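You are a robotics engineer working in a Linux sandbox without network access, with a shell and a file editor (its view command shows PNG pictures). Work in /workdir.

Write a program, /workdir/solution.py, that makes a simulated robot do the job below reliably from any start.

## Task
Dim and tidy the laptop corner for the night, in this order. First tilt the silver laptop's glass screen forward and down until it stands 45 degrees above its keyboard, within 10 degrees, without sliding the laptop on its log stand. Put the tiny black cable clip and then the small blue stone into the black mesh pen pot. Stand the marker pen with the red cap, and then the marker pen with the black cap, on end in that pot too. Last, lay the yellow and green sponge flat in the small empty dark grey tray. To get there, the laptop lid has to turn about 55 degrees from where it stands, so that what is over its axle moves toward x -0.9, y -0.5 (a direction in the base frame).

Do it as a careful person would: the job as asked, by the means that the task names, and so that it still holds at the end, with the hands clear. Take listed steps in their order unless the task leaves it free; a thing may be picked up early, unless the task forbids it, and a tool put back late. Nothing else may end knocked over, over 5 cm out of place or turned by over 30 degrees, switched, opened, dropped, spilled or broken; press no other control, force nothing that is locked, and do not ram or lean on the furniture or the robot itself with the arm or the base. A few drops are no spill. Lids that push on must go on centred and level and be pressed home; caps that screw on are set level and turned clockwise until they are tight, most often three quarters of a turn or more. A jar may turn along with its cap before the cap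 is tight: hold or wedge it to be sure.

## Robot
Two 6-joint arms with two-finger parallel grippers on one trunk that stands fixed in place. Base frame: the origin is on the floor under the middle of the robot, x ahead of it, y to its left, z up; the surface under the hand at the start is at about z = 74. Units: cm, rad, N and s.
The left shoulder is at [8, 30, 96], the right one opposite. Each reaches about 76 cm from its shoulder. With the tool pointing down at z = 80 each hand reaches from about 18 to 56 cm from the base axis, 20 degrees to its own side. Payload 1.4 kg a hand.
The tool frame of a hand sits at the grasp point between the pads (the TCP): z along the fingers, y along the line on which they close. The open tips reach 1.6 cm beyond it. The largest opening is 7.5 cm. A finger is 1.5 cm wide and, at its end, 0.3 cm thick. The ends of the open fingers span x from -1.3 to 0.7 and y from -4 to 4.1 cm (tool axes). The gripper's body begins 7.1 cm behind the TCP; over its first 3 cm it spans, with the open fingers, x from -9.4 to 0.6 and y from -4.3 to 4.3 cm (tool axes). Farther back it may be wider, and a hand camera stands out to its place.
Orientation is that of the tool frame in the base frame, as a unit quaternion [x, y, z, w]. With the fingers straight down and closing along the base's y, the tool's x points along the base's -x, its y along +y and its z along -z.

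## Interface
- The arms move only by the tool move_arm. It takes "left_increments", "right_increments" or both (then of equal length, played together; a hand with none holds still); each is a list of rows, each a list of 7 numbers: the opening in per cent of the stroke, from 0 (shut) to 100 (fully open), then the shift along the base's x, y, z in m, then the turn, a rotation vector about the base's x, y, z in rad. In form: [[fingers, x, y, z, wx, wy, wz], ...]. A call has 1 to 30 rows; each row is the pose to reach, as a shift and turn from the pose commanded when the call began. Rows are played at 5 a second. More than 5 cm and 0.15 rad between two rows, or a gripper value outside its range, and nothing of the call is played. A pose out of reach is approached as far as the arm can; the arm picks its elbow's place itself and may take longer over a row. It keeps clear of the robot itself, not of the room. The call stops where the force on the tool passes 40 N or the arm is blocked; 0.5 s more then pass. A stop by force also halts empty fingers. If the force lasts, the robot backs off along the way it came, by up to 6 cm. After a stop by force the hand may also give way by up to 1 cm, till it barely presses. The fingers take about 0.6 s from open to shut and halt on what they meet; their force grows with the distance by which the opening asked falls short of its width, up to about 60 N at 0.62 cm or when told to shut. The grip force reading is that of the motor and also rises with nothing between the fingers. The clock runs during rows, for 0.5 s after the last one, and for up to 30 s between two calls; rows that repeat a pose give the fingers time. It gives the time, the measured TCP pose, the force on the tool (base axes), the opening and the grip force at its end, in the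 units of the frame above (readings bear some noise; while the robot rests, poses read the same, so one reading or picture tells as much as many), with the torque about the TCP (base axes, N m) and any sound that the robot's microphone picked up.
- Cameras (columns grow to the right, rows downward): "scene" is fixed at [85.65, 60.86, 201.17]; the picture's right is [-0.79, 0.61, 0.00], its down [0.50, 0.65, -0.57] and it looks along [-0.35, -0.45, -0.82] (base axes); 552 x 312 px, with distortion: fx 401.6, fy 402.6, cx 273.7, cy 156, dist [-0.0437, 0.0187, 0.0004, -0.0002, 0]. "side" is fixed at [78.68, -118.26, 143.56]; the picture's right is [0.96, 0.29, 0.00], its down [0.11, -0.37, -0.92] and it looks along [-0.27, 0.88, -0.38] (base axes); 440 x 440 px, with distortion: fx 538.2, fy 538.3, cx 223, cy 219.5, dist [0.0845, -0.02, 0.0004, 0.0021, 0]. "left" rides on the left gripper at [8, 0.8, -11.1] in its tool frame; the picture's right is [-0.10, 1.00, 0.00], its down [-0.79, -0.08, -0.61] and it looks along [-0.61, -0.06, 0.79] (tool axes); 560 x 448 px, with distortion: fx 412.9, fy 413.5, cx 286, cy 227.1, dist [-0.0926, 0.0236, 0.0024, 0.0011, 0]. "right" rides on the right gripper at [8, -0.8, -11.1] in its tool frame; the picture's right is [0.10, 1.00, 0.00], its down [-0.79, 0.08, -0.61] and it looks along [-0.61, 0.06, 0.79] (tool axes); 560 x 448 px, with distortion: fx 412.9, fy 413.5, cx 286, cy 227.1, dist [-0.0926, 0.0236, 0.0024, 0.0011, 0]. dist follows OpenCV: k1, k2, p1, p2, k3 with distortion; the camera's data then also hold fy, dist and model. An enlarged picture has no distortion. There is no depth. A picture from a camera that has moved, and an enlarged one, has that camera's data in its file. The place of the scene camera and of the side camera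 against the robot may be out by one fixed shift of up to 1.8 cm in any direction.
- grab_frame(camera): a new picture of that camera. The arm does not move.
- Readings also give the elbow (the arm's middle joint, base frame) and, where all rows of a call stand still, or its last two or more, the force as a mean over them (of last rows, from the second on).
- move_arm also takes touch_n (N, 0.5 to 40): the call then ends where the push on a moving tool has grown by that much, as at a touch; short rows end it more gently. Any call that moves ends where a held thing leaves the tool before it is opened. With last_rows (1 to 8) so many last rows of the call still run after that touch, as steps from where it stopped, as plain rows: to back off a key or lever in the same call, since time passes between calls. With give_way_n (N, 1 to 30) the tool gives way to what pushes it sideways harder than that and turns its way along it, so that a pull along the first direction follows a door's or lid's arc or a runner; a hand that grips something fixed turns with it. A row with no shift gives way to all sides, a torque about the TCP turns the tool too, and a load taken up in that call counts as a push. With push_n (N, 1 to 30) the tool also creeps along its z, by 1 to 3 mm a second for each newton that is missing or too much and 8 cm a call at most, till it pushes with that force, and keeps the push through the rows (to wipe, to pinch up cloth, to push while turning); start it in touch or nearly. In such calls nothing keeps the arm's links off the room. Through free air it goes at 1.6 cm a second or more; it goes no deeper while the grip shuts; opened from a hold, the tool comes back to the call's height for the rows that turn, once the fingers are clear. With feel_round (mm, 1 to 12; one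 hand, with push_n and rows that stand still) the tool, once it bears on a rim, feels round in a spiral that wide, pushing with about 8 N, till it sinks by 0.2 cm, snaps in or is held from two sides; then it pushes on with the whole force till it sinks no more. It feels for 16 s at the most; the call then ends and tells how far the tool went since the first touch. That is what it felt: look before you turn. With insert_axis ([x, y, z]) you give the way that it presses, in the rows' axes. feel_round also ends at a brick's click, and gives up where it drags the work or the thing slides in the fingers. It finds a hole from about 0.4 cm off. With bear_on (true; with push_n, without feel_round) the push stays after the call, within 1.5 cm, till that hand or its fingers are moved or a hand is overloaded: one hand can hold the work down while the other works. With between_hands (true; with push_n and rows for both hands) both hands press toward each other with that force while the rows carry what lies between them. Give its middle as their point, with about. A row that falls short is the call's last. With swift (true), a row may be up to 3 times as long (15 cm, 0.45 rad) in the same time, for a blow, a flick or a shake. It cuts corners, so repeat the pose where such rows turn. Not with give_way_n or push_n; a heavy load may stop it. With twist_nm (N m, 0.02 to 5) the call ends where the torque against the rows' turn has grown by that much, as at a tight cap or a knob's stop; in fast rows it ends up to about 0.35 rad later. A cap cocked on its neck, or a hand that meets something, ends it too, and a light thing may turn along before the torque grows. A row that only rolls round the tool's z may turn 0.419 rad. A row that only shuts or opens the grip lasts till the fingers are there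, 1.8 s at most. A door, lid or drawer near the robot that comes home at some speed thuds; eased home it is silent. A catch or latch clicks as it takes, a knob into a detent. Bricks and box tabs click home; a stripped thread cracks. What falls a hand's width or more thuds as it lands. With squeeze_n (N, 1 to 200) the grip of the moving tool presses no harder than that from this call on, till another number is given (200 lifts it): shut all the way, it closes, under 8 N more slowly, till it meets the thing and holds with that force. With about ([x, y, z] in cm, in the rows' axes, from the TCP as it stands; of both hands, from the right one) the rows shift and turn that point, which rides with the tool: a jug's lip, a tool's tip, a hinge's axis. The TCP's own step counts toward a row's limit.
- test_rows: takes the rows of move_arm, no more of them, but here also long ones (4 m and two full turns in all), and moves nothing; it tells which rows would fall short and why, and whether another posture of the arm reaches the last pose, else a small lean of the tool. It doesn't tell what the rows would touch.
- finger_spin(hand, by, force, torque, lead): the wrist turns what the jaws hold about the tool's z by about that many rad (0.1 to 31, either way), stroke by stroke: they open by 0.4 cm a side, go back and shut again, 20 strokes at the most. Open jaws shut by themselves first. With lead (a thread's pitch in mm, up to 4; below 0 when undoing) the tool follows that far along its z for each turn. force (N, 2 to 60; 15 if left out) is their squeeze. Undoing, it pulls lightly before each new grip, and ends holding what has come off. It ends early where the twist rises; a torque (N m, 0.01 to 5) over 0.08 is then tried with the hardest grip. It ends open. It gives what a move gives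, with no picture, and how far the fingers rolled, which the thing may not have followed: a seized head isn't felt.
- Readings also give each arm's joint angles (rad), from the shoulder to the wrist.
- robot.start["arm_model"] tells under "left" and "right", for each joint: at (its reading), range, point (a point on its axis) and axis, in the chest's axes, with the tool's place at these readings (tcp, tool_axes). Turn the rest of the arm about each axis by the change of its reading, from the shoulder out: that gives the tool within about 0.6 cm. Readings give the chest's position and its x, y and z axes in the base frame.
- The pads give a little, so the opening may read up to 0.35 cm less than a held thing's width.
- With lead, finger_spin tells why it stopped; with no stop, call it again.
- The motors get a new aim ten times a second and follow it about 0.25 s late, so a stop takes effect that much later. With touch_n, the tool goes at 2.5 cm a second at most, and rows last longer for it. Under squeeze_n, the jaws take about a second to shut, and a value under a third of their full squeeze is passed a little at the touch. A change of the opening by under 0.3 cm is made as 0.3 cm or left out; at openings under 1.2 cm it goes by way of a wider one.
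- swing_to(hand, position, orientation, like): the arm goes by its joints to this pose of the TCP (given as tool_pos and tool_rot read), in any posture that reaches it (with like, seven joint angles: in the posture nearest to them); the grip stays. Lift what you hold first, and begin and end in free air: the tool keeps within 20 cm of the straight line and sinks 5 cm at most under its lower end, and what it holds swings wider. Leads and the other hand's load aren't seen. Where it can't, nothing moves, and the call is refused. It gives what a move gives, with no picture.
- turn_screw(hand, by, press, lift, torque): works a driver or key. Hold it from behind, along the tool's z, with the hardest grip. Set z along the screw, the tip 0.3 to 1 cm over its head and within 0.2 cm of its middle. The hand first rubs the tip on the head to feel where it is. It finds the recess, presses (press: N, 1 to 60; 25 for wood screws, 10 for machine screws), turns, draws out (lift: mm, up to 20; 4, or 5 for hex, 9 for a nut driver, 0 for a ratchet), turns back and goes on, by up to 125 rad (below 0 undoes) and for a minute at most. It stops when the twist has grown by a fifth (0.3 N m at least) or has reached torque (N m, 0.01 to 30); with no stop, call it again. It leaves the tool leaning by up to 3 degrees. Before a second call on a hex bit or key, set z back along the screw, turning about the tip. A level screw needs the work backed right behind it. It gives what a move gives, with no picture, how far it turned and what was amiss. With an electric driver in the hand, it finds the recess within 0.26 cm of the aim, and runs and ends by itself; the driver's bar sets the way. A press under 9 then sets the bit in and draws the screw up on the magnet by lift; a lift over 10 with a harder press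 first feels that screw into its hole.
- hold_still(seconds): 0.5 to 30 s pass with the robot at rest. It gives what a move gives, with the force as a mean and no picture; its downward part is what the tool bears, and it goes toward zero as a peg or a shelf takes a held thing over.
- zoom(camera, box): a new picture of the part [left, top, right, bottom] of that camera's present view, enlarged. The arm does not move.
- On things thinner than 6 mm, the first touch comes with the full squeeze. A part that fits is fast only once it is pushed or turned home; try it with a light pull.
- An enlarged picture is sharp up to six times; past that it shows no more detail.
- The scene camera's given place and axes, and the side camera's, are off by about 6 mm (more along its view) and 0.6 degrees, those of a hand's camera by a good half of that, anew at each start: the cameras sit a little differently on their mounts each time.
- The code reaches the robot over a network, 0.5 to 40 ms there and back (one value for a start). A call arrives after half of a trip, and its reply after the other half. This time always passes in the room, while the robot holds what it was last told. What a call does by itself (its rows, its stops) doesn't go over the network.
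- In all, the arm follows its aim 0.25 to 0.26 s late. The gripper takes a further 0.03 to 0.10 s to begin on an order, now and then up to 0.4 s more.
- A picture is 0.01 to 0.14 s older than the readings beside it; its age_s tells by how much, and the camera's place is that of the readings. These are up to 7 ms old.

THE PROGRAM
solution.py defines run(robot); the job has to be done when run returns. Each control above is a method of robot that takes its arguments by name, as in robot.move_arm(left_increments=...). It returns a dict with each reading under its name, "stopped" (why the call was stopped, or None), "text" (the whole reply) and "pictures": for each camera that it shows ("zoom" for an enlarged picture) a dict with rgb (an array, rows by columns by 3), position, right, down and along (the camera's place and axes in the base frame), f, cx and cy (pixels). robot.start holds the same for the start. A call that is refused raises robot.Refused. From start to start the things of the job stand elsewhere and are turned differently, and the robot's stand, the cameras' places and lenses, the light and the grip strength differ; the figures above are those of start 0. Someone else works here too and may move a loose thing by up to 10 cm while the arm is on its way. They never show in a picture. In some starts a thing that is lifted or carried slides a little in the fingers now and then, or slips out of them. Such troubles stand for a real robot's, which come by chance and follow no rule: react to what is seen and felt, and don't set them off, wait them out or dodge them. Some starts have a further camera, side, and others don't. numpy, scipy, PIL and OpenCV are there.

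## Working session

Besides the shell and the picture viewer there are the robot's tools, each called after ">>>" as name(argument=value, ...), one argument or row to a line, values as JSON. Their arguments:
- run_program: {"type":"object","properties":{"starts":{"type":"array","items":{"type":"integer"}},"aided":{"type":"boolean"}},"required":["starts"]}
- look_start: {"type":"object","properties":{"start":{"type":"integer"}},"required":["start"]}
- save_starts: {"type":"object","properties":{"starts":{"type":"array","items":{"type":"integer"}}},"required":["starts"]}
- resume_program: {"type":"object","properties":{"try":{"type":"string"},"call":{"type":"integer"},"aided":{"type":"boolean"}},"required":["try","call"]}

Start 0 reads:
time: 0.0
left_tool_pos: [39.8, 30.2, 88.59]
left_tool_rot: [-0.001, 1.0, -0.002, 0.003]
left_ft_force: [-1.3, 0.4, 0.2]
left_ft_torque: [0.0, 0.01, 0.01]
left_width: 7.5
left_finger_force: 0.2
left_joint angles: [-0.007, 0.464, 0.0, 1.627, 1.045, 1.567, -0.005]
left_elbow: [19.8, 30.1, 119.59]
right_tool_pos: [39.74, -30.06, 88.45]
right_tool_rot: [0.0, 1.0, 0.004, 0.001]
right_ft_force: [-0.1, 0.1, 0.6]
right_ft_torque: [0.0, -0.01, 0.0]
right_width: 7.5
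right_finger_force: 0.0
right_joint angles: [-0.005, 0.466, 0.0, 1.63, 1.044, 1.564, -0.005]
right_elbow: [19.91, -30.12, 119.6]
chest position: [0.0, -0.01, 96.0]
chest axes: [[1.0, 0.0, 0.0], [0.0, 1.0, 0.0], [0.0, 0.0, 1.0]]
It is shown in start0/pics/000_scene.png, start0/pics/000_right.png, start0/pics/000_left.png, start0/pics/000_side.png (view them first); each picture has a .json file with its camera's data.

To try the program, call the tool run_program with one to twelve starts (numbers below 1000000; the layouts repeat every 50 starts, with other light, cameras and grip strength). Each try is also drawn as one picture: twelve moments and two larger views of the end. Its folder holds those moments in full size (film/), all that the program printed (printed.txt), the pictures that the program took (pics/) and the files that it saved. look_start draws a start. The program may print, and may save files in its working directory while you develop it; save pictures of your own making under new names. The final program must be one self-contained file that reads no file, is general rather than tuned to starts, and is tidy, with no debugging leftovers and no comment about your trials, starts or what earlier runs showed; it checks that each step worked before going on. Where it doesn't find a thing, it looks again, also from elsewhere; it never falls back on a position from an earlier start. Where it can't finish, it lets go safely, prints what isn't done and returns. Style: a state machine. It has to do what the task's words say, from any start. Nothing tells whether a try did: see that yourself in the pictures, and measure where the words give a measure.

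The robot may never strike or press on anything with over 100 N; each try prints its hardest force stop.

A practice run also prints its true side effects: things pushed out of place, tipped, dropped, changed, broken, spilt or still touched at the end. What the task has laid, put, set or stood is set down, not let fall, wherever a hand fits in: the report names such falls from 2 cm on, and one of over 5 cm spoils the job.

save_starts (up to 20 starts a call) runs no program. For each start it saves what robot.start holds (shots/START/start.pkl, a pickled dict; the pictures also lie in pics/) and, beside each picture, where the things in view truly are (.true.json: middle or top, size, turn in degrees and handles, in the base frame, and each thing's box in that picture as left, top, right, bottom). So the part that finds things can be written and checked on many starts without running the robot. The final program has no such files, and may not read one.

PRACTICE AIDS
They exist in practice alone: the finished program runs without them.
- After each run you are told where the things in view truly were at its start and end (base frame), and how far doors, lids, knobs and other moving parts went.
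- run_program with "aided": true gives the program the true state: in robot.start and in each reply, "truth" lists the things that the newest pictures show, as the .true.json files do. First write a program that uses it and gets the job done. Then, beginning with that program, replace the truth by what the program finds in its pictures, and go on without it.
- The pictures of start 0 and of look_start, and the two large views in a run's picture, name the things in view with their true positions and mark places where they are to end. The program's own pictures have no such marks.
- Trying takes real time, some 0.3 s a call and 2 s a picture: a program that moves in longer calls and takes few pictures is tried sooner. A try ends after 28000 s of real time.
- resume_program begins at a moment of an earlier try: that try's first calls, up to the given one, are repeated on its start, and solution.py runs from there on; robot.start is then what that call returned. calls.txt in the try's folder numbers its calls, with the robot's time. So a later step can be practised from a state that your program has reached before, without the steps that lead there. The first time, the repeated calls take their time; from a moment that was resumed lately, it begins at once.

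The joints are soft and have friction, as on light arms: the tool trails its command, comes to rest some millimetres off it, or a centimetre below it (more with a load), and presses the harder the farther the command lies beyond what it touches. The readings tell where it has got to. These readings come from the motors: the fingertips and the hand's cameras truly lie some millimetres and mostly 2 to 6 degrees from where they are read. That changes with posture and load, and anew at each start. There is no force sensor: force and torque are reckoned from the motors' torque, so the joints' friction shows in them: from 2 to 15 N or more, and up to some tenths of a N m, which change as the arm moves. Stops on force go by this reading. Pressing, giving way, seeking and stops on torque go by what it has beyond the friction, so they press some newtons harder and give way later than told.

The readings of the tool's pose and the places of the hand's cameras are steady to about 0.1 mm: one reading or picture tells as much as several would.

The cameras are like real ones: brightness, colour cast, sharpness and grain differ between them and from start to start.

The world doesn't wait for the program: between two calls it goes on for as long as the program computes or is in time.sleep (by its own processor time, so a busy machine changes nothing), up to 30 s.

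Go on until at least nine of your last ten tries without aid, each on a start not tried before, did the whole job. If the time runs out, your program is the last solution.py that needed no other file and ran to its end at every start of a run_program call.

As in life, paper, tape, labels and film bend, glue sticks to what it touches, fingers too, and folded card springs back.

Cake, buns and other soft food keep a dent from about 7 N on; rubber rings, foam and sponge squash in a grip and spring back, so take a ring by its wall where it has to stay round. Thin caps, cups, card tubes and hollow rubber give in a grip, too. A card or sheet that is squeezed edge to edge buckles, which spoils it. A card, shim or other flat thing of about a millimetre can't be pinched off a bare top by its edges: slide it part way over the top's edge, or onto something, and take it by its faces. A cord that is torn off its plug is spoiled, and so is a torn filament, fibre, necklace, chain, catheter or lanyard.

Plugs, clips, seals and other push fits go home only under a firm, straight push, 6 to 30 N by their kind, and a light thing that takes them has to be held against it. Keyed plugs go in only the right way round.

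```bash
cd /workdir; ls -laR . | head -50; cat start0/pics/*.json; nproc; free -g; python3 -V; pip list 2>/dev/null
```

```text
.:
total 16
drwxr-xr-x  4 agent agent 4096 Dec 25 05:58 .
drwxr-xr-x 22 root  root  4096 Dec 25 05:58 ..
drwxr-xr-x  2 agent agent 4096 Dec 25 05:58 pics
drwxr-xr-x  3 agent agent 4096 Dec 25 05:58 start0

./pics:
total 8
drwxr-xr-x 2 agent agent 4096 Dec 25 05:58 .
drwxr-xr-x 4 agent agent 4096 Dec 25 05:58 ..

./start0:
total 12
drwxr-xr-x 3 agent agent 4096 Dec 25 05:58 .
drwxr-xr-x 4 agent agent 4096 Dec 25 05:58 ..
drwxr-xr-x 2 agent agent 4096 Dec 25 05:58 pics

./start0/pics:
total 1144
drwxr-xr-x 2 agent agent   4096 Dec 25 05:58 .
drwxr-xr-x 3 agent agent   4096 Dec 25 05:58 ..
-rw-r--r-- 1 agent agent    272 Jan  1  1970 000_left.json
-rw-r--r-- 1 agent agent 321076 Jan  1  1970 000_left.png
-rw-r--r-- 1 agent agent    274 Jan  1  1970 000_right.json
-rw-r--r-- 1 agent agent 251225 Jan  1  1970 000_right.png
-rw-r--r-- 1 agent agent    274 Jan  1  1970 000_scene.json
-rw-r--r-- 1 agent agent 295633 Jan  1  1970 000_scene.png
-rw-r--r-- 1 agent agent    273 Jan  1  1970 000_side.json
-rw-r--r-- 1 agent agent 266462 Jan  1  1970 000_side.png
{"position": [31.68, 31.0, 99.67], "right": [0.0969, 0.9953, -0.0027], "down": [0.785, -0.0747, 0.615], "along": [0.6118, -0.0618, -0.7886], "f": 412.9, "cx": 286.0, "cy": 227.1, "fy": 413.5, "dist": [-0.0926, 0.0236, 0.0024, 0.0011, 0], "model": "radial", "age_s": 0.038}{"position": [31.59, -30.95, 99.58], "right": [-0.0967, 0.9953, 0.0064], "down": [0.7869, 0.0725, 0.6128], "along": [0.6096, 0.0643, -0.7902], "f": 412.9, "cx": 286.0, "cy": 227.1, "fy": 413.5, "dist": [-0.0926, 0.0236, 0.0024, 0.0011, 0], "model": "radial", "age_s": 0.041}{"position": [85.65, 60.86, 201.17], "right": [-0.7925, 0.6098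, 0.0], "down": [0.5022, 0.6526, -0.5673], "along": [-0.346, -0.4496, -0.8235], "f": 401.6, "cx": 273.7, "cy": 156.0, "fy": 402.6, "dist": [-0.0437, 0.0187, 0.0004, -0.0002, 0], "model": "radial", "age_s": 0.084}{"position": [78.68, -118.26, 143.56], "right": [0.9559, 0.2937, 0.0], "down": [0.1126, -0.3666, -0.9235], "along": [-0.2713, 0.8828, -0.3835], "f": 538.2, "cx": 223.0, "cy": 219.5, "fy": 538.3, "dist": [0.0845, -0.02, 0.0004, 0.0021, 0], "model": "radial", "age_s": 0.085}2
               total        used        free      shared  buff/cache   available
Mem:               3           0           3           0           0           3
Swap:              0           0           0
Python 3.13.15
```

View /workdir/start0/pics/000_scene.png

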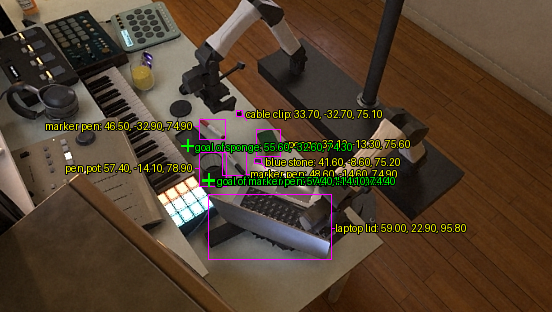

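View /workdir/start0/pics/000_right.png

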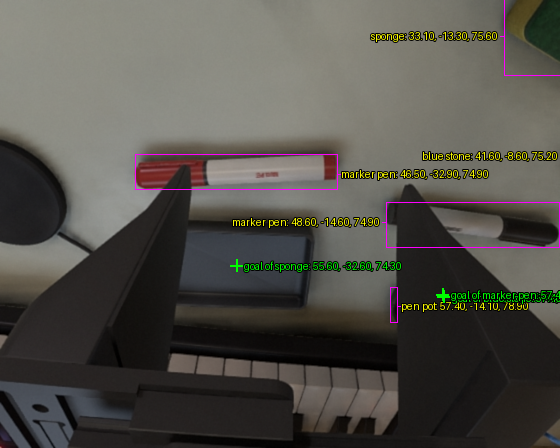

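View /workdir/start0/pics/000_left.png

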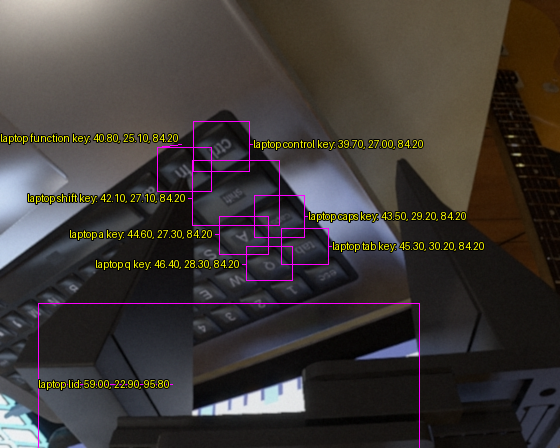

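View /workdir/start0/pics/000_side.png

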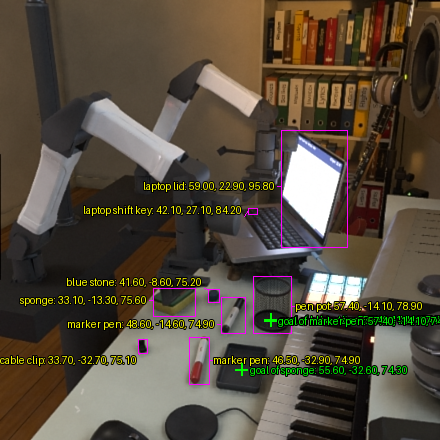

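>>> save_starts(
  starts=[0,1,2,3,4,5,6,7,8,9,10,11,12,13,14,15,16,17,18,19],
)

```text
shots/0: start.pkl, pics/000_scene.true.json, pics/000_right.true.json, pics/000_left.true.json, pics/000_side.true.json
shots/1: start.pkl, pics/000_scene.true.json, pics/000_right.true.json, pics/000_left.true.json, pics/000_side.true.json
shots/2: start.pkl, pics/000_scene.true.json, pics/000_right.true.json, pics/000_left.true.json, pics/000_side.true.json
shots/3: start.pkl, pics/000_scene.true.json, pics/000_right.true.json, pics/000_left.true.json, pics/000_side.true.json
shots/4: start.pkl, pics/000_scene.true.json, pics/000_right.true.json, pics/000_left.true.json, pics/000_side.true.json
shots/5: start.pkl, pics/000_scene.true.json, pics/000_right.true.json, pics/000_left.true.json, pics/000_side.true.json
shots/6: start.pkl, pics/000_scene.true.json, pics/000_right.true.json, pics/000_left.true.json, pics/000_side.true.json
shots/7: start.pkl, pics/000_scene.true.json, pics/000_right.true.json, pics/000_left.true.json, pics/000_side.true.json
shots/8: start.pkl, pics/000_scene.true.json, pics/000_right.true.json, pics/000_left.true.json, pics/000_side.true.json
shots/9: start.pkl, pics/000_scene.true.json, pics/000_right.true.json, pics/000_left.true.json, pics/000_side.true.json
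shots/10: start.pkl, pics/000_scene.true.json, pics/000_right.true.json, pics/000_left.true.json, pics/000_side.true.json
shots/11: start.pkl, pics/000_scene.true.json, pics/000_right.true.json, pics/000_left.true.json, pics/000_side.true.json
shots/12: start.pkl, pics/000_scene.true.json, pics/000_right.true.json, pics/000_left.true.json, pics/000_side.true.json
shots/13: start.pkl, pics/000_scene.true.json, pics/000_right.true.json, pics/000_left.true.json, pics/000_side.true.json
shots/14: start.pkl, pics/000_scene.true.json, pics/000_right.true.json, pics/000_left.true.json, pics/000_side.true.json
shots/15: start.pkl, pics/000_scene.true.json, pics/000_right.true.json, pics/000_left.true.json, pics/000_side.true.json
shots/16: start.pkl, pics/000_scene.true.json, pics/000_right.true.json, pics/000_left.true.json, pics/000_side.true.json
shots/17: start.pkl, pics/000_scene.true.json, pics/000_right.true.json, pics/000_left.true.json, pics/000_side.true.json
shots/18: start.pkl, pics/000_scene.true.json, pics/000_right.true.json, pics/000_left.true.json, pics/000_side.true.json
shots/19: start.pkl, pics/000_scene.true.json, pics/000_right.true.json, pics/000_left.true.json, pics/000_side.true.json
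```

>>> look_start(
  start=1,
)

```text
time: 0.0
left_tool_pos: [39.44, 29.86, 89.25]
left_tool_rot: [0.005, 1.0, 0.001, -0.005]
left_ft_force: [-0.6, 0.1, 0.5]
left_ft_torque: [0.0, -0.02, -0.04]
left_width: 7.5
left_finger_force: 0.1
left_joint angles: [0.005, 0.459, 0.0, 1.611, 1.082, 1.573, -0.005]
left_elbow: [19.69, 29.9, 119.69]
right_tool_pos: [39.88, -29.84, 88.42]
right_tool_rot: [-0.005, 1.0, -0.001, 0.003]
right_ft_force: [-0.6, -0.3, -0.6]
right_ft_torque: [0.06, 0.01, -0.01]
right_width: 7.5
right_finger_force: 0.0
right_joint angles: [0.005, 0.468, 0.0, 1.628, 1.038, 1.573, -0.003]
right_elbow: [19.89, -29.89, 119.6]
chest position: [-0.01, 0.0, 96.02]
chest axes: [[1.0, 0.0, 0.0], [0.0, 1.0, 0.0], [0.0, 0.0, 1.0]]
pictures: runs/002_start1/pics/000_scene.png, runs/002_start1/pics/000_right.png, runs/002_start1/pics/000_left.png, runs/002_start1/pics/000_side.png
```

>>> save_starts(
  starts=[20,21,22,23,24,25,26,27,28,29,30,31,32,33,34,35,36,37,38,39],
)

```text
shots/20: start.pkl, pics/000_scene.true.json, pics/000_right.true.json, pics/000_left.true.json, pics/000_side.true.json
shots/21: start.pkl, pics/000_scene.true.json, pics/000_right.true.json, pics/000_left.true.json, pics/000_side.true.json
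shots/22: start.pkl, pics/000_scene.true.json, pics/000_right.true.json, pics/000_left.true.json, pics/000_side.true.json
shots/23: start.pkl, pics/000_scene.true.json, pics/000_right.true.json, pics/000_left.true.json, pics/000_side.true.json
shots/24: start.pkl, pics/000_scene.true.json, pics/000_right.true.json, pics/000_left.true.json, pics/000_side.true.json
shots/25: start.pkl, pics/000_scene.true.json, pics/000_right.true.json, pics/000_left.true.json, pics/000_side.true.json
shots/26: start.pkl, pics/000_scene.true.json, pics/000_right.true.json, pics/000_left.true.json, pics/000_side.true.json
shots/27: start.pkl, pics/000_scene.true.json, pics/000_right.true.json, pics/000_left.true.json, pics/000_side.true.json
shots/28: start.pkl, pics/000_scene.true.json, pics/000_right.true.json, pics/000_left.true.json, pics/000_side.true.json
shots/29: start.pkl, pics/000_scene.true.json, pics/000_right.true.json, pics/000_left.true.json, pics/000_side.true.json
shots/30: start.pkl, pics/000_scene.true.json, pics/000_right.true.json, pics/000_left.true.json, pics/000_side.true.json
shots/31: start.pkl, pics/000_scene.true.json, pics/000_right.true.json, pics/000_left.true.json, pics/000_side.true.json
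shots/32: start.pkl, pics/000_scene.true.json, pics/000_right.true.json, pics/000_left.true.json, pics/000_side.true.json
shots/33: start.pkl, pics/000_scene.true.json, pics/000_right.true.json, pics/000_left.true.json, pics/000_side.true.json
shots/34: start.pkl, pics/000_scene.true.json, pics/000_right.true.json, pics/000_left.true.json, pics/000_side.true.json
shots/35: start.pkl, pics/000_scene.true.json, pics/000_right.true.json, pics/000_left.true.json, pics/000_side.true.json
shots/36: start.pkl, pics/000_scene.true.json, pics/000_right.true.json, pics/000_left.true.json, pics/000_side.true.json
shots/37: start.pkl, pics/000_scene.true.json, pics/000_right.true.json, pics/000_left.true.json, pics/000_side.true.json
shots/38: start.pkl, pics/000_scene.true.json, pics/000_right.true.json, pics/000_left.true.json, pics/000_side.true.json
shots/39: start.pkl, pics/000_scene.true.json, pics/000_right.true.json, pics/000_left.true.json, pics/000_side.true.json
```

```bash
cd /workdir; mkdir -p dev view; cat > dev/summ.py <<'E'
import json,pickle,sys,numpy as np
for s in range(40):
    d=pickle.load(open(f'shots/{s}/start.pkl','rb'))
    t=json.load(open(f'shots/{s}/pics/000_scene.true.json'))['things']
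    o=[]
    for x in t:
        if 'key' in x['name']: continue
        n=x['name']
        if n=='laptop lid': o.append(f"lid piv{x['pivot']} ax{x['axis'][:2]} {x['now']}")
        elif 'centre' in x and 'yaw' in x: o.append(f"{n.split()[-1]}{x['centre']}y{x['yaw']:.0f}")
        elif n=='sponge': o.append(f"sp{x['centre']}")
        elif n=='parts tray': o.append(f"tray{x['top']}y{x['yaw']:.0f}")
    print(s,'side' in d['pictures'],' '.join(o).replace(', ',','))
E
python3 dev/summ.py; python3 - <<'E'
import pickle,cv2,numpy as np
for g in range(0,40,12):
    ims=[]
    for s in range(g,min(g+12,40)):
        d=pickle.load(open(f'/workdir/shots/{s}/start.pkl','rb'))
        im=d['pictures']['scene']['rgb'][:,:,::-1].copy()
        im=cv2.resize(im,(552,312))
        cv2.putText(im,str(s),(5,20),0,0.7,(0,255,255),2)
        ims.append(im)
    while len(ims)%3: ims.append(ims[0]*0)
    cv2.imwrite(f'/workdir/view/sc{g}.png',np.vstack([np.hstack(ims[i:i+3]) for i in range(0,len(ims),3)]))
E
```

```text
0 True lid piv[57.3,22.0,84.7] ax[-0.5,0.87] 100.1 clip[33.7,-32.7,75.1]y128 pot[57.4,-14.1,78.9]y97 stone[41.6,-8.6,75.2]y84 pen[46.5,-32.9,74.9]y-79 pen[48.6,-14.6,74.9]y90 sp[33.1,-13.3,75.6] tray[55.6,-32.6,74.3]y-84
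1 True lid piv[57.3,22.0,84.7] ax[-0.5,0.87] 100.1 clip[32.4,-33.3,75.1]y166 pot[55.2,-15.9,78.9]y16 stone[29.0,-19.5,75.2]y29 pen[42.4,-33.8,74.9]y54 pen[46.0,-15.0,74.9]y-90 sp[37.8,-14.9,75.6] tray[56.6,-30.5,74.3]y-97
2 True lid piv[57.3,32.0,84.7] ax[-0.5,0.87] 100.1 clip[37.0,-15.1,75.1]y9 pot[53.3,-4.5,78.9]y-93 stone[30.6,1.4,75.2]y147 pen[43.9,-23.6,74.9]y147 pen[42.8,-5.2,74.9]y-113 sp[32.4,-7.5,75.6] tray[56.0,-17.0,74.3]y-90 pad[51.2,-40.0,74.5]y-90 mouse[41.5,-48.1,76.1]y-92
3 True lid piv[57.3,22.0,84.7] ax[-0.5,0.87] 100.1 clip[31.6,-26.6,75.1]y-110 pot[55.1,-14.0,78.9]y82 stone[28.3,-17.2,75.2]y176 pen[41.8,-37.0,74.9]y63 pen[38.9,-8.4,74.9]y-4 sp[37.0,-16.9,75.6] tray[56.0,-27.0,74.3]y-90
4 True lid piv[57.3,27.0,84.7] ax[-0.5,0.87] 100.1 clip[34.2,-19.5,75.1]y-96 pot[55.4,-9.0,78.9]y78 stone[42.9,-8.3,75.2]y22 pen[35.6,-30.4,74.9]y143 pen[47.6,-15.3,74.9]y88 sp[31.6,-10.1,75.6] tray[56.0,-22.0,74.3]y-90
5 True lid piv[57.3,27.0,84.7] ax[-0.5,0.87] 100.1 clip[28.3,-19.7,75.1]y159 pot[57.0,-7.0,78.9]y-90 stone[40.1,-2.8,75.2]y6 pen[40.3,-27.2,74.9]y-60 pen[46.0,-10.0,74.9]y-90 sp[37.1,-13.8,75.6] tray[54.5,-27.8,74.3]y5
6 True lid piv[57.3,22.0,84.7] ax[-0.5,0.87] 100.1 clip[42.5,-15.6,75.1]y-179 pot[55.1,-15.3,78.9]y17 stone[33.4,-8.0,75.2]y12 pen[42.6,-31.7,74.9]y-98 pen[46.0,-15.0,74.9]y-90 sp[32.6,-27.4,75.6] tray[53.8,-32.5,74.3]y133
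7 True lid piv[57.3,27.0,84.7] ax[-0.5,0.87] 100.1 clip[37.5,-21.6,75.1]y-23 pot[56.2,-16.1,78.9]y55 stone[32.2,-4.9,75.2]y150 pen[31.5,-30.2,74.9]y-137 pen[43.9,-8.2,74.9]y90 sp[35.6,-12.8,75.6] tray[51.0,-30.4,74.3]y101
8 True lid piv[57.3,32.0,84.7] ax[-0.5,0.87] 100.9 clip[33.1,-19.3,75.1]y-40 pot[57.0,-2.0,78.9]y-90 stone[27.9,-1.0,75.2]y149 pen[41.0,-20.1,74.9]y-71 pen[47.5,-4.2,74.9]y-83 sp[36.6,-8.0,75.6] tray[53.5,-24.5,74.3]y179
9 True lid piv[57.3,27.0,84.7] ax[-0.5,0.87] 100.1 clip[29.6,-34.2,75.1]y74 pot[57.0,-7.0,78.9]y-90 stone[31.1,-3.5,75.2]y146 pen[32.8,-28.1,74.9]y171 pen[44.9,-6.3,74.9]y12 sp[39.9,-16.6,75.6] tray[54.0,-27.7,74.3]y-84
10 True lid piv[52.3,27.0,84.7] ax[-0.5,0.87] 100.1 clip[31.3,-25.9,75.1]y78 pot[52.0,-7.0,78.9]y-90 stone[33.2,-5.6,75.2]y67 pen[36.9,-30.3,74.9]y-84 pen[40.5,-11.8,74.9]y62 sp[29.2,-15.6,75.6] tray[48.2,-28.5,74.3]y95
11 True lid piv[57.3,32.0,84.7] ax[-0.5,0.87] 100.1 clip[28.4,-22.9,75.1]y175 pot[57.0,-2.0,78.9]y-90 stone[40.3,-3.0,75.2]y85 pen[39.2,-29.9,74.9]y-81 pen[46.7,-4.7,74.9]y-78 sp[34.0,-13.8,75.6] tray[51.8,-19.8,74.3]y-93 pad[51.2,-40.0,74.5]y-90
12 True lid piv[62.3,27.0,84.7] ax[-0.5,0.87] 100.1 clip[42.0,-32.0,75.1]y-32 pot[62.0,-7.0,78.9]y-90 stone[45.4,-15.0,75.2]y16 pen[48.0,-32.4,74.9]y101 pen[59.0,-15.7,74.9]y-176 sp[36.7,-23.3,75.6] tray[59.8,-26.4,74.3]y88
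13 True lid piv[62.3,27.0,84.7] ax[-0.5,0.87] 100.1 clip[36.4,-27.2,75.1]y-115 pot[60.5,-8.6,78.9]y1 stone[41.7,-6.2,75.2]y-36 pen[37.4,-33.9,74.9]y8 pen[52.8,-9.1,74.9]y78 sp[37.2,-16.4,75.6] tray[58.3,-28.0,74.3]y-129
14 True lid piv[62.3,27.0,84.7] ax[-0.5,0.87] 100.1 clip[34.1,-24.1,75.1]y-13 pot[59.2,-13.8,78.9]y71 stone[40.0,-2.0,75.2]y-90 pen[41.8,-32.7,74.9]y-132 pen[51.0,-10.0,74.9]y-90 sp[42.6,-10.4,75.6] tray[58.8,-30.7,74.3]y162
15 True lid piv[62.3,22.0,84.7] ax[-0.5,0.87] 100.1 clip[37.2,-32.6,75.1]y133 pot[62.0,-12.0,78.9]y-90 stone[44.7,-11.2,75.2]y129 pen[44.8,-40.9,74.9]y44 pen[51.0,-15.0,74.9]y-90 sp[40.1,-24.8,75.6] tray[61.0,-34.3,74.3]y90
16 True lid piv[57.3,27.0,84.7] ax[-0.5,0.87] 100.1 clip[39.6,-15.0,75.1]y16 pot[55.8,-9.2,78.9]y-105 stone[40.2,-4.2,75.2]y52 pen[35.0,-33.0,74.9]y-168 pen[48.9,-22.6,74.9]y91 sp[29.9,-8.8,75.6] tray[56.0,-22.0,74.3]y-90
17 True lid piv[62.3,32.0,84.7] ax[-0.5,0.87] 100.1 clip[45.7,-6.9,75.1]y116 pot[62.0,-2.0,78.9]y-90 stone[44.7,1.0,75.2]y-91 pen[48.0,-28.9,74.9]y-168 pen[51.0,-5.0,74.9]y-90 sp[35.5,-10.3,75.6] tray[59.4,-16.4,74.3]y-108
18 True lid piv[57.3,27.0,84.7] ax[-0.5,0.87] 100.1 clip[43.0,-28.1,75.1]y-4 pot[57.0,-7.0,78.9]y-90 stone[30.4,-3.4,75.2]y129 pen[32.0,-28.9,74.9]y-13 pen[43.6,-17.5,74.9]y61 sp[32.5,-15.9,75.6] tray[56.5,-19.9,74.3]y-94
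19 True lid piv[62.3,32.0,84.7] ax[-0.5,0.87] 100.1 clip[45.1,-5.5,75.1]y-150 pot[62.0,-2.0,78.9]y-90 stone[44.9,-0.1,75.2]y-142 pen[42.4,-19.6,74.9]y-40 pen[51.0,-5.0,74.9]y-90 sp[34.7,-1.6,75.6] tray[62.1,-19.4,74.3]y90 mouse[46.5,-48.1,76.1]y-92 pad[56.2,-40.0,74.5]y-90
20 True lid piv[57.3,27.0,84.7] ax[-0.5,0.87] 100.1 clip[31.3,-28.4,75.1]y7 pot[57.0,-7.0,78.9]y-90 stone[30.3,-4.1,75.2]y117 pen[41.1,-35.3,74.9]y91 pen[44.9,-8.8,74.9]y-170 sp[40.6,-20.0,75.6] tray[54.6,-24.3,74.3]y7
21 True lid piv[52.3,27.0,84.7] ax[-0.5,0.87] 100.1 clip[23.8,-31.8,75.1]y-180 pot[51.6,-9.4,78.9]y-4 stone[26.0,-6.3,75.2]y-119 pen[34.6,-24.3,74.9]y-88 pen[37.4,-8.1,74.9]y79 sp[25.9,-17.4,75.6] tray[46.0,-26.8,74.3]y-80
22 True lid piv[57.3,22.0,84.7] ax[-0.5,0.87] 100.1 clip[33.9,-33.7,75.1]y-56 pot[57.0,-12.0,78.9]y-90 stone[40.9,-10.1,75.2]y6 pen[43.9,-43.4,74.9]y92 pen[45.0,-15.4,74.9]y3 sp[30.7,-17.9,75.6] tray[53.7,-26.7,74.3]y88
23 True lid piv[62.3,32.0,84.7] ax[-0.5,0.87] 100.1 clip[44.7,-26.3,75.1]y-150 pot[61.1,-5.1,78.9]y1 stone[33.5,1.8,75.2]y-114 pen[46.8,-18.8,74.9]y-168 pen[53.3,-8.2,74.9]y87 sp[41.0,-7.3,75.6] tray[61.0,-17.0,74.3]y-90 mouse[46.5,-48.1,76.1]y-92 pad[56.2,-40.0,74.5]y-90 tray[61.0,-17.0,74.8]y-90
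24 True lid piv[57.3,27.0,84.7] ax[-0.5,0.87] 100.1 clip[28.6,-32.6,75.1]y16 pot[57.0,-7.0,78.9]y-90 stone[40.0,-10.1,75.2]y64 pen[45.2,-26.3,74.9]y-67 pen[46.0,-10.0,74.9]y-90 sp[33.8,-19.7,75.6] tray[56.0,-22.0,74.3]y-90
25 True lid piv[52.3,27.0,84.7] ax[-0.5,0.87] 100.1 clip[35.5,-10.7,75.1]y56 pot[52.0,-7.0,78.9]y-90 stone[22.9,-3.9,75.2]y-6 pen[33.6,-36.4,74.9]y30 pen[41.8,-11.2,74.9]y-94 sp[28.4,-21.4,75.6] tray[50.1,-21.3,74.3]y-97
26 True lid piv[62.3,27.0,84.7] ax[-0.5,0.87] 100.1 clip[42.3,-20.1,75.1]y173 pot[59.1,-12.9,78.9]y122 stone[39.5,-3.2,75.2]y-91 pen[40.4,-32.0,74.9]y-100 pen[46.6,-8.2,74.9]y-67 sp[35.3,-11.2,75.6] tray[55.5,-27.0,74.3]y98
27 True lid piv[62.3,27.0,84.7] ax[-0.5,0.87] 100.1 clip[35.3,-32.1,75.1]y85 pot[59.8,-10.0,78.9]y79 stone[35.6,-4.0,75.2]y-165 pen[41.6,-24.6,74.9]y33 pen[48.6,-10.8,74.9]y-124 sp[38.0,-12.0,75.6] tray[57.4,-26.6,74.3]y58
28 True lid piv[62.3,32.0,84.7] ax[-0.5,0.87] 100.1 clip[42.1,-20.5,75.1]y89 pot[62.2,-11.3,78.9]y-94 stone[40.0,3.0,75.2]y-90 pen[41.3,-11.3,74.9]y-80 pen[46.8,-1.5,74.9]y1 sp[34.0,-7.6,75.6] tray[50.5,-21.1,74.3]y85
29 True lid piv[62.3,27.0,84.7] ax[-0.5,0.87] 100.1 clip[36.1,-27.5,75.1]y44 pot[59.1,-9.2,78.9]y-177 stone[33.4,-10.1,75.2]y-25 pen[46.8,-33.0,74.9]y81 pen[51.0,-10.0,74.9]y-90 sp[42.7,-9.6,75.6] tray[58.7,-30.4,74.3]y-108
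30 True lid piv[62.3,22.0,84.7] ax[-0.5,0.87] 100.1 clip[39.9,-25.8,75.1]y143 pot[59.4,-13.8,78.9]y12 stone[44.5,-8.1,75.2]y-97 pen[43.0,-35.2,74.9]y7 pen[51.0,-15.0,74.9]y-90 sp[35.5,-14.6,75.6] tray[60.3,-34.4,74.3]y78
31 True lid piv[57.3,32.0,84.7] ax[-0.5,0.87] 100.1 clip[38.9,-12.9,75.1]y105 pot[54.2,-3.2,78.9]y-178 stone[32.8,0.3,75.2]y-60 pen[34.0,-19.7,74.9]y-176 pen[47.1,-6.9,74.9]y86 sp[30.2,-9.5,75.6] tray[55.2,-26.0,74.3]y76 pad[51.2,-40.0,74.5]y-90 tray[55.2,-26.0,74.8]y76
32 True lid piv[57.3,27.0,84.7] ax[-0.5,0.87] 100.1 clip[28.9,-30.8,75.1]y-18 pot[56.8,-10.4,78.9]y-83 stone[41.6,-2.8,75.2]y-178 pen[44.7,-36.8,74.9]y-12 pen[43.3,-11.2,74.9]y43 sp[29.8,-10.7,75.6] tray[49.4,-26.0,74.3]y-98
33 True lid piv[62.3,27.0,84.7] ax[-0.5,0.87] 100.1 clip[37.6,-28.4,75.1]y-162 pot[59.2,-9.6,78.9]y173 stone[38.3,-3.6,75.2]y-98 pen[40.1,-19.5,74.9]y2 pen[48.2,-10.7,74.9]y50 sp[38.0,-12.0,75.6] tray[59.1,-29.7,74.3]y161
34 True lid piv[57.3,27.0,84.7] ax[-0.5,0.87] 100.1 clip[27.9,-29.3,75.1]y26 pot[57.0,-7.0,78.9]y-90 stone[30.3,-3.8,75.2]y-142 pen[37.6,-30.2,74.9]y62 pen[47.3,-16.1,74.9]y-17 sp[32.4,-12.8,75.6] tray[53.5,-30.8,74.3]y92
35 True lid piv[57.3,22.0,84.7] ax[-0.5,0.87] 100.1 clip[41.2,-14.3,75.1]y73 pot[55.1,-14.6,78.9]y78 stone[35.2,-8.5,75.2]y3 pen[34.3,-41.6,74.9]y-89 pen[47.2,-14.2,74.9]y86 sp[38.8,-23.6,75.6] tray[54.0,-31.1,74.3]y44
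36 True lid piv[57.3,22.0,84.7] ax[-0.5,0.87] 100.1 clip[41.2,-21.2,75.1]y171 pot[57.2,-14.5,78.9]y-6 stone[41.5,-15.4,75.2]y-129 pen[38.8,-35.1,74.9]y-65 pen[47.0,-15.8,74.9]y-95 sp[29.9,-15.8,75.6] tray[56.3,-29.4,74.3]y79
37 True lid piv[52.3,27.0,84.7] ax[-0.5,0.87] 100.1 clip[33.4,-20.0,75.1]y59 pot[52.0,-7.0,78.9]y-90 stone[35.1,-4.3,75.2]y122 pen[32.3,-34.6,74.9]y-149 pen[41.0,-10.0,74.9]y-90 sp[26.1,-7.6,75.6] tray[50.4,-23.2,74.3]y107
38 True lid piv[62.3,27.0,84.7] ax[-0.5,0.87] 100.1 clip[40.1,-23.3,75.1]y-66 pot[62.0,-7.0,78.9]y-90 stone[35.7,-3.6,75.2]y-26 pen[36.5,-32.7,74.9]y-43 pen[51.3,-17.8,74.9]y-66 sp[37.0,-12.9,75.6] tray[61.8,-25.3,74.3]y96
39 True lid piv[62.3,22.0,84.7] ax[-0.5,0.87] 100.1 clip[42.0,-27.2,75.1]y-46 pot[61.8,-17.2,78.9]y81 stone[34.4,-11.3,75.2]y-119 pen[43.1,-39.4,74.9]y142 pen[51.4,-14.5,74.9]y-66 sp[42.4,-16.8,75.6] tray[57.2,-31.9,74.3]y-92
```

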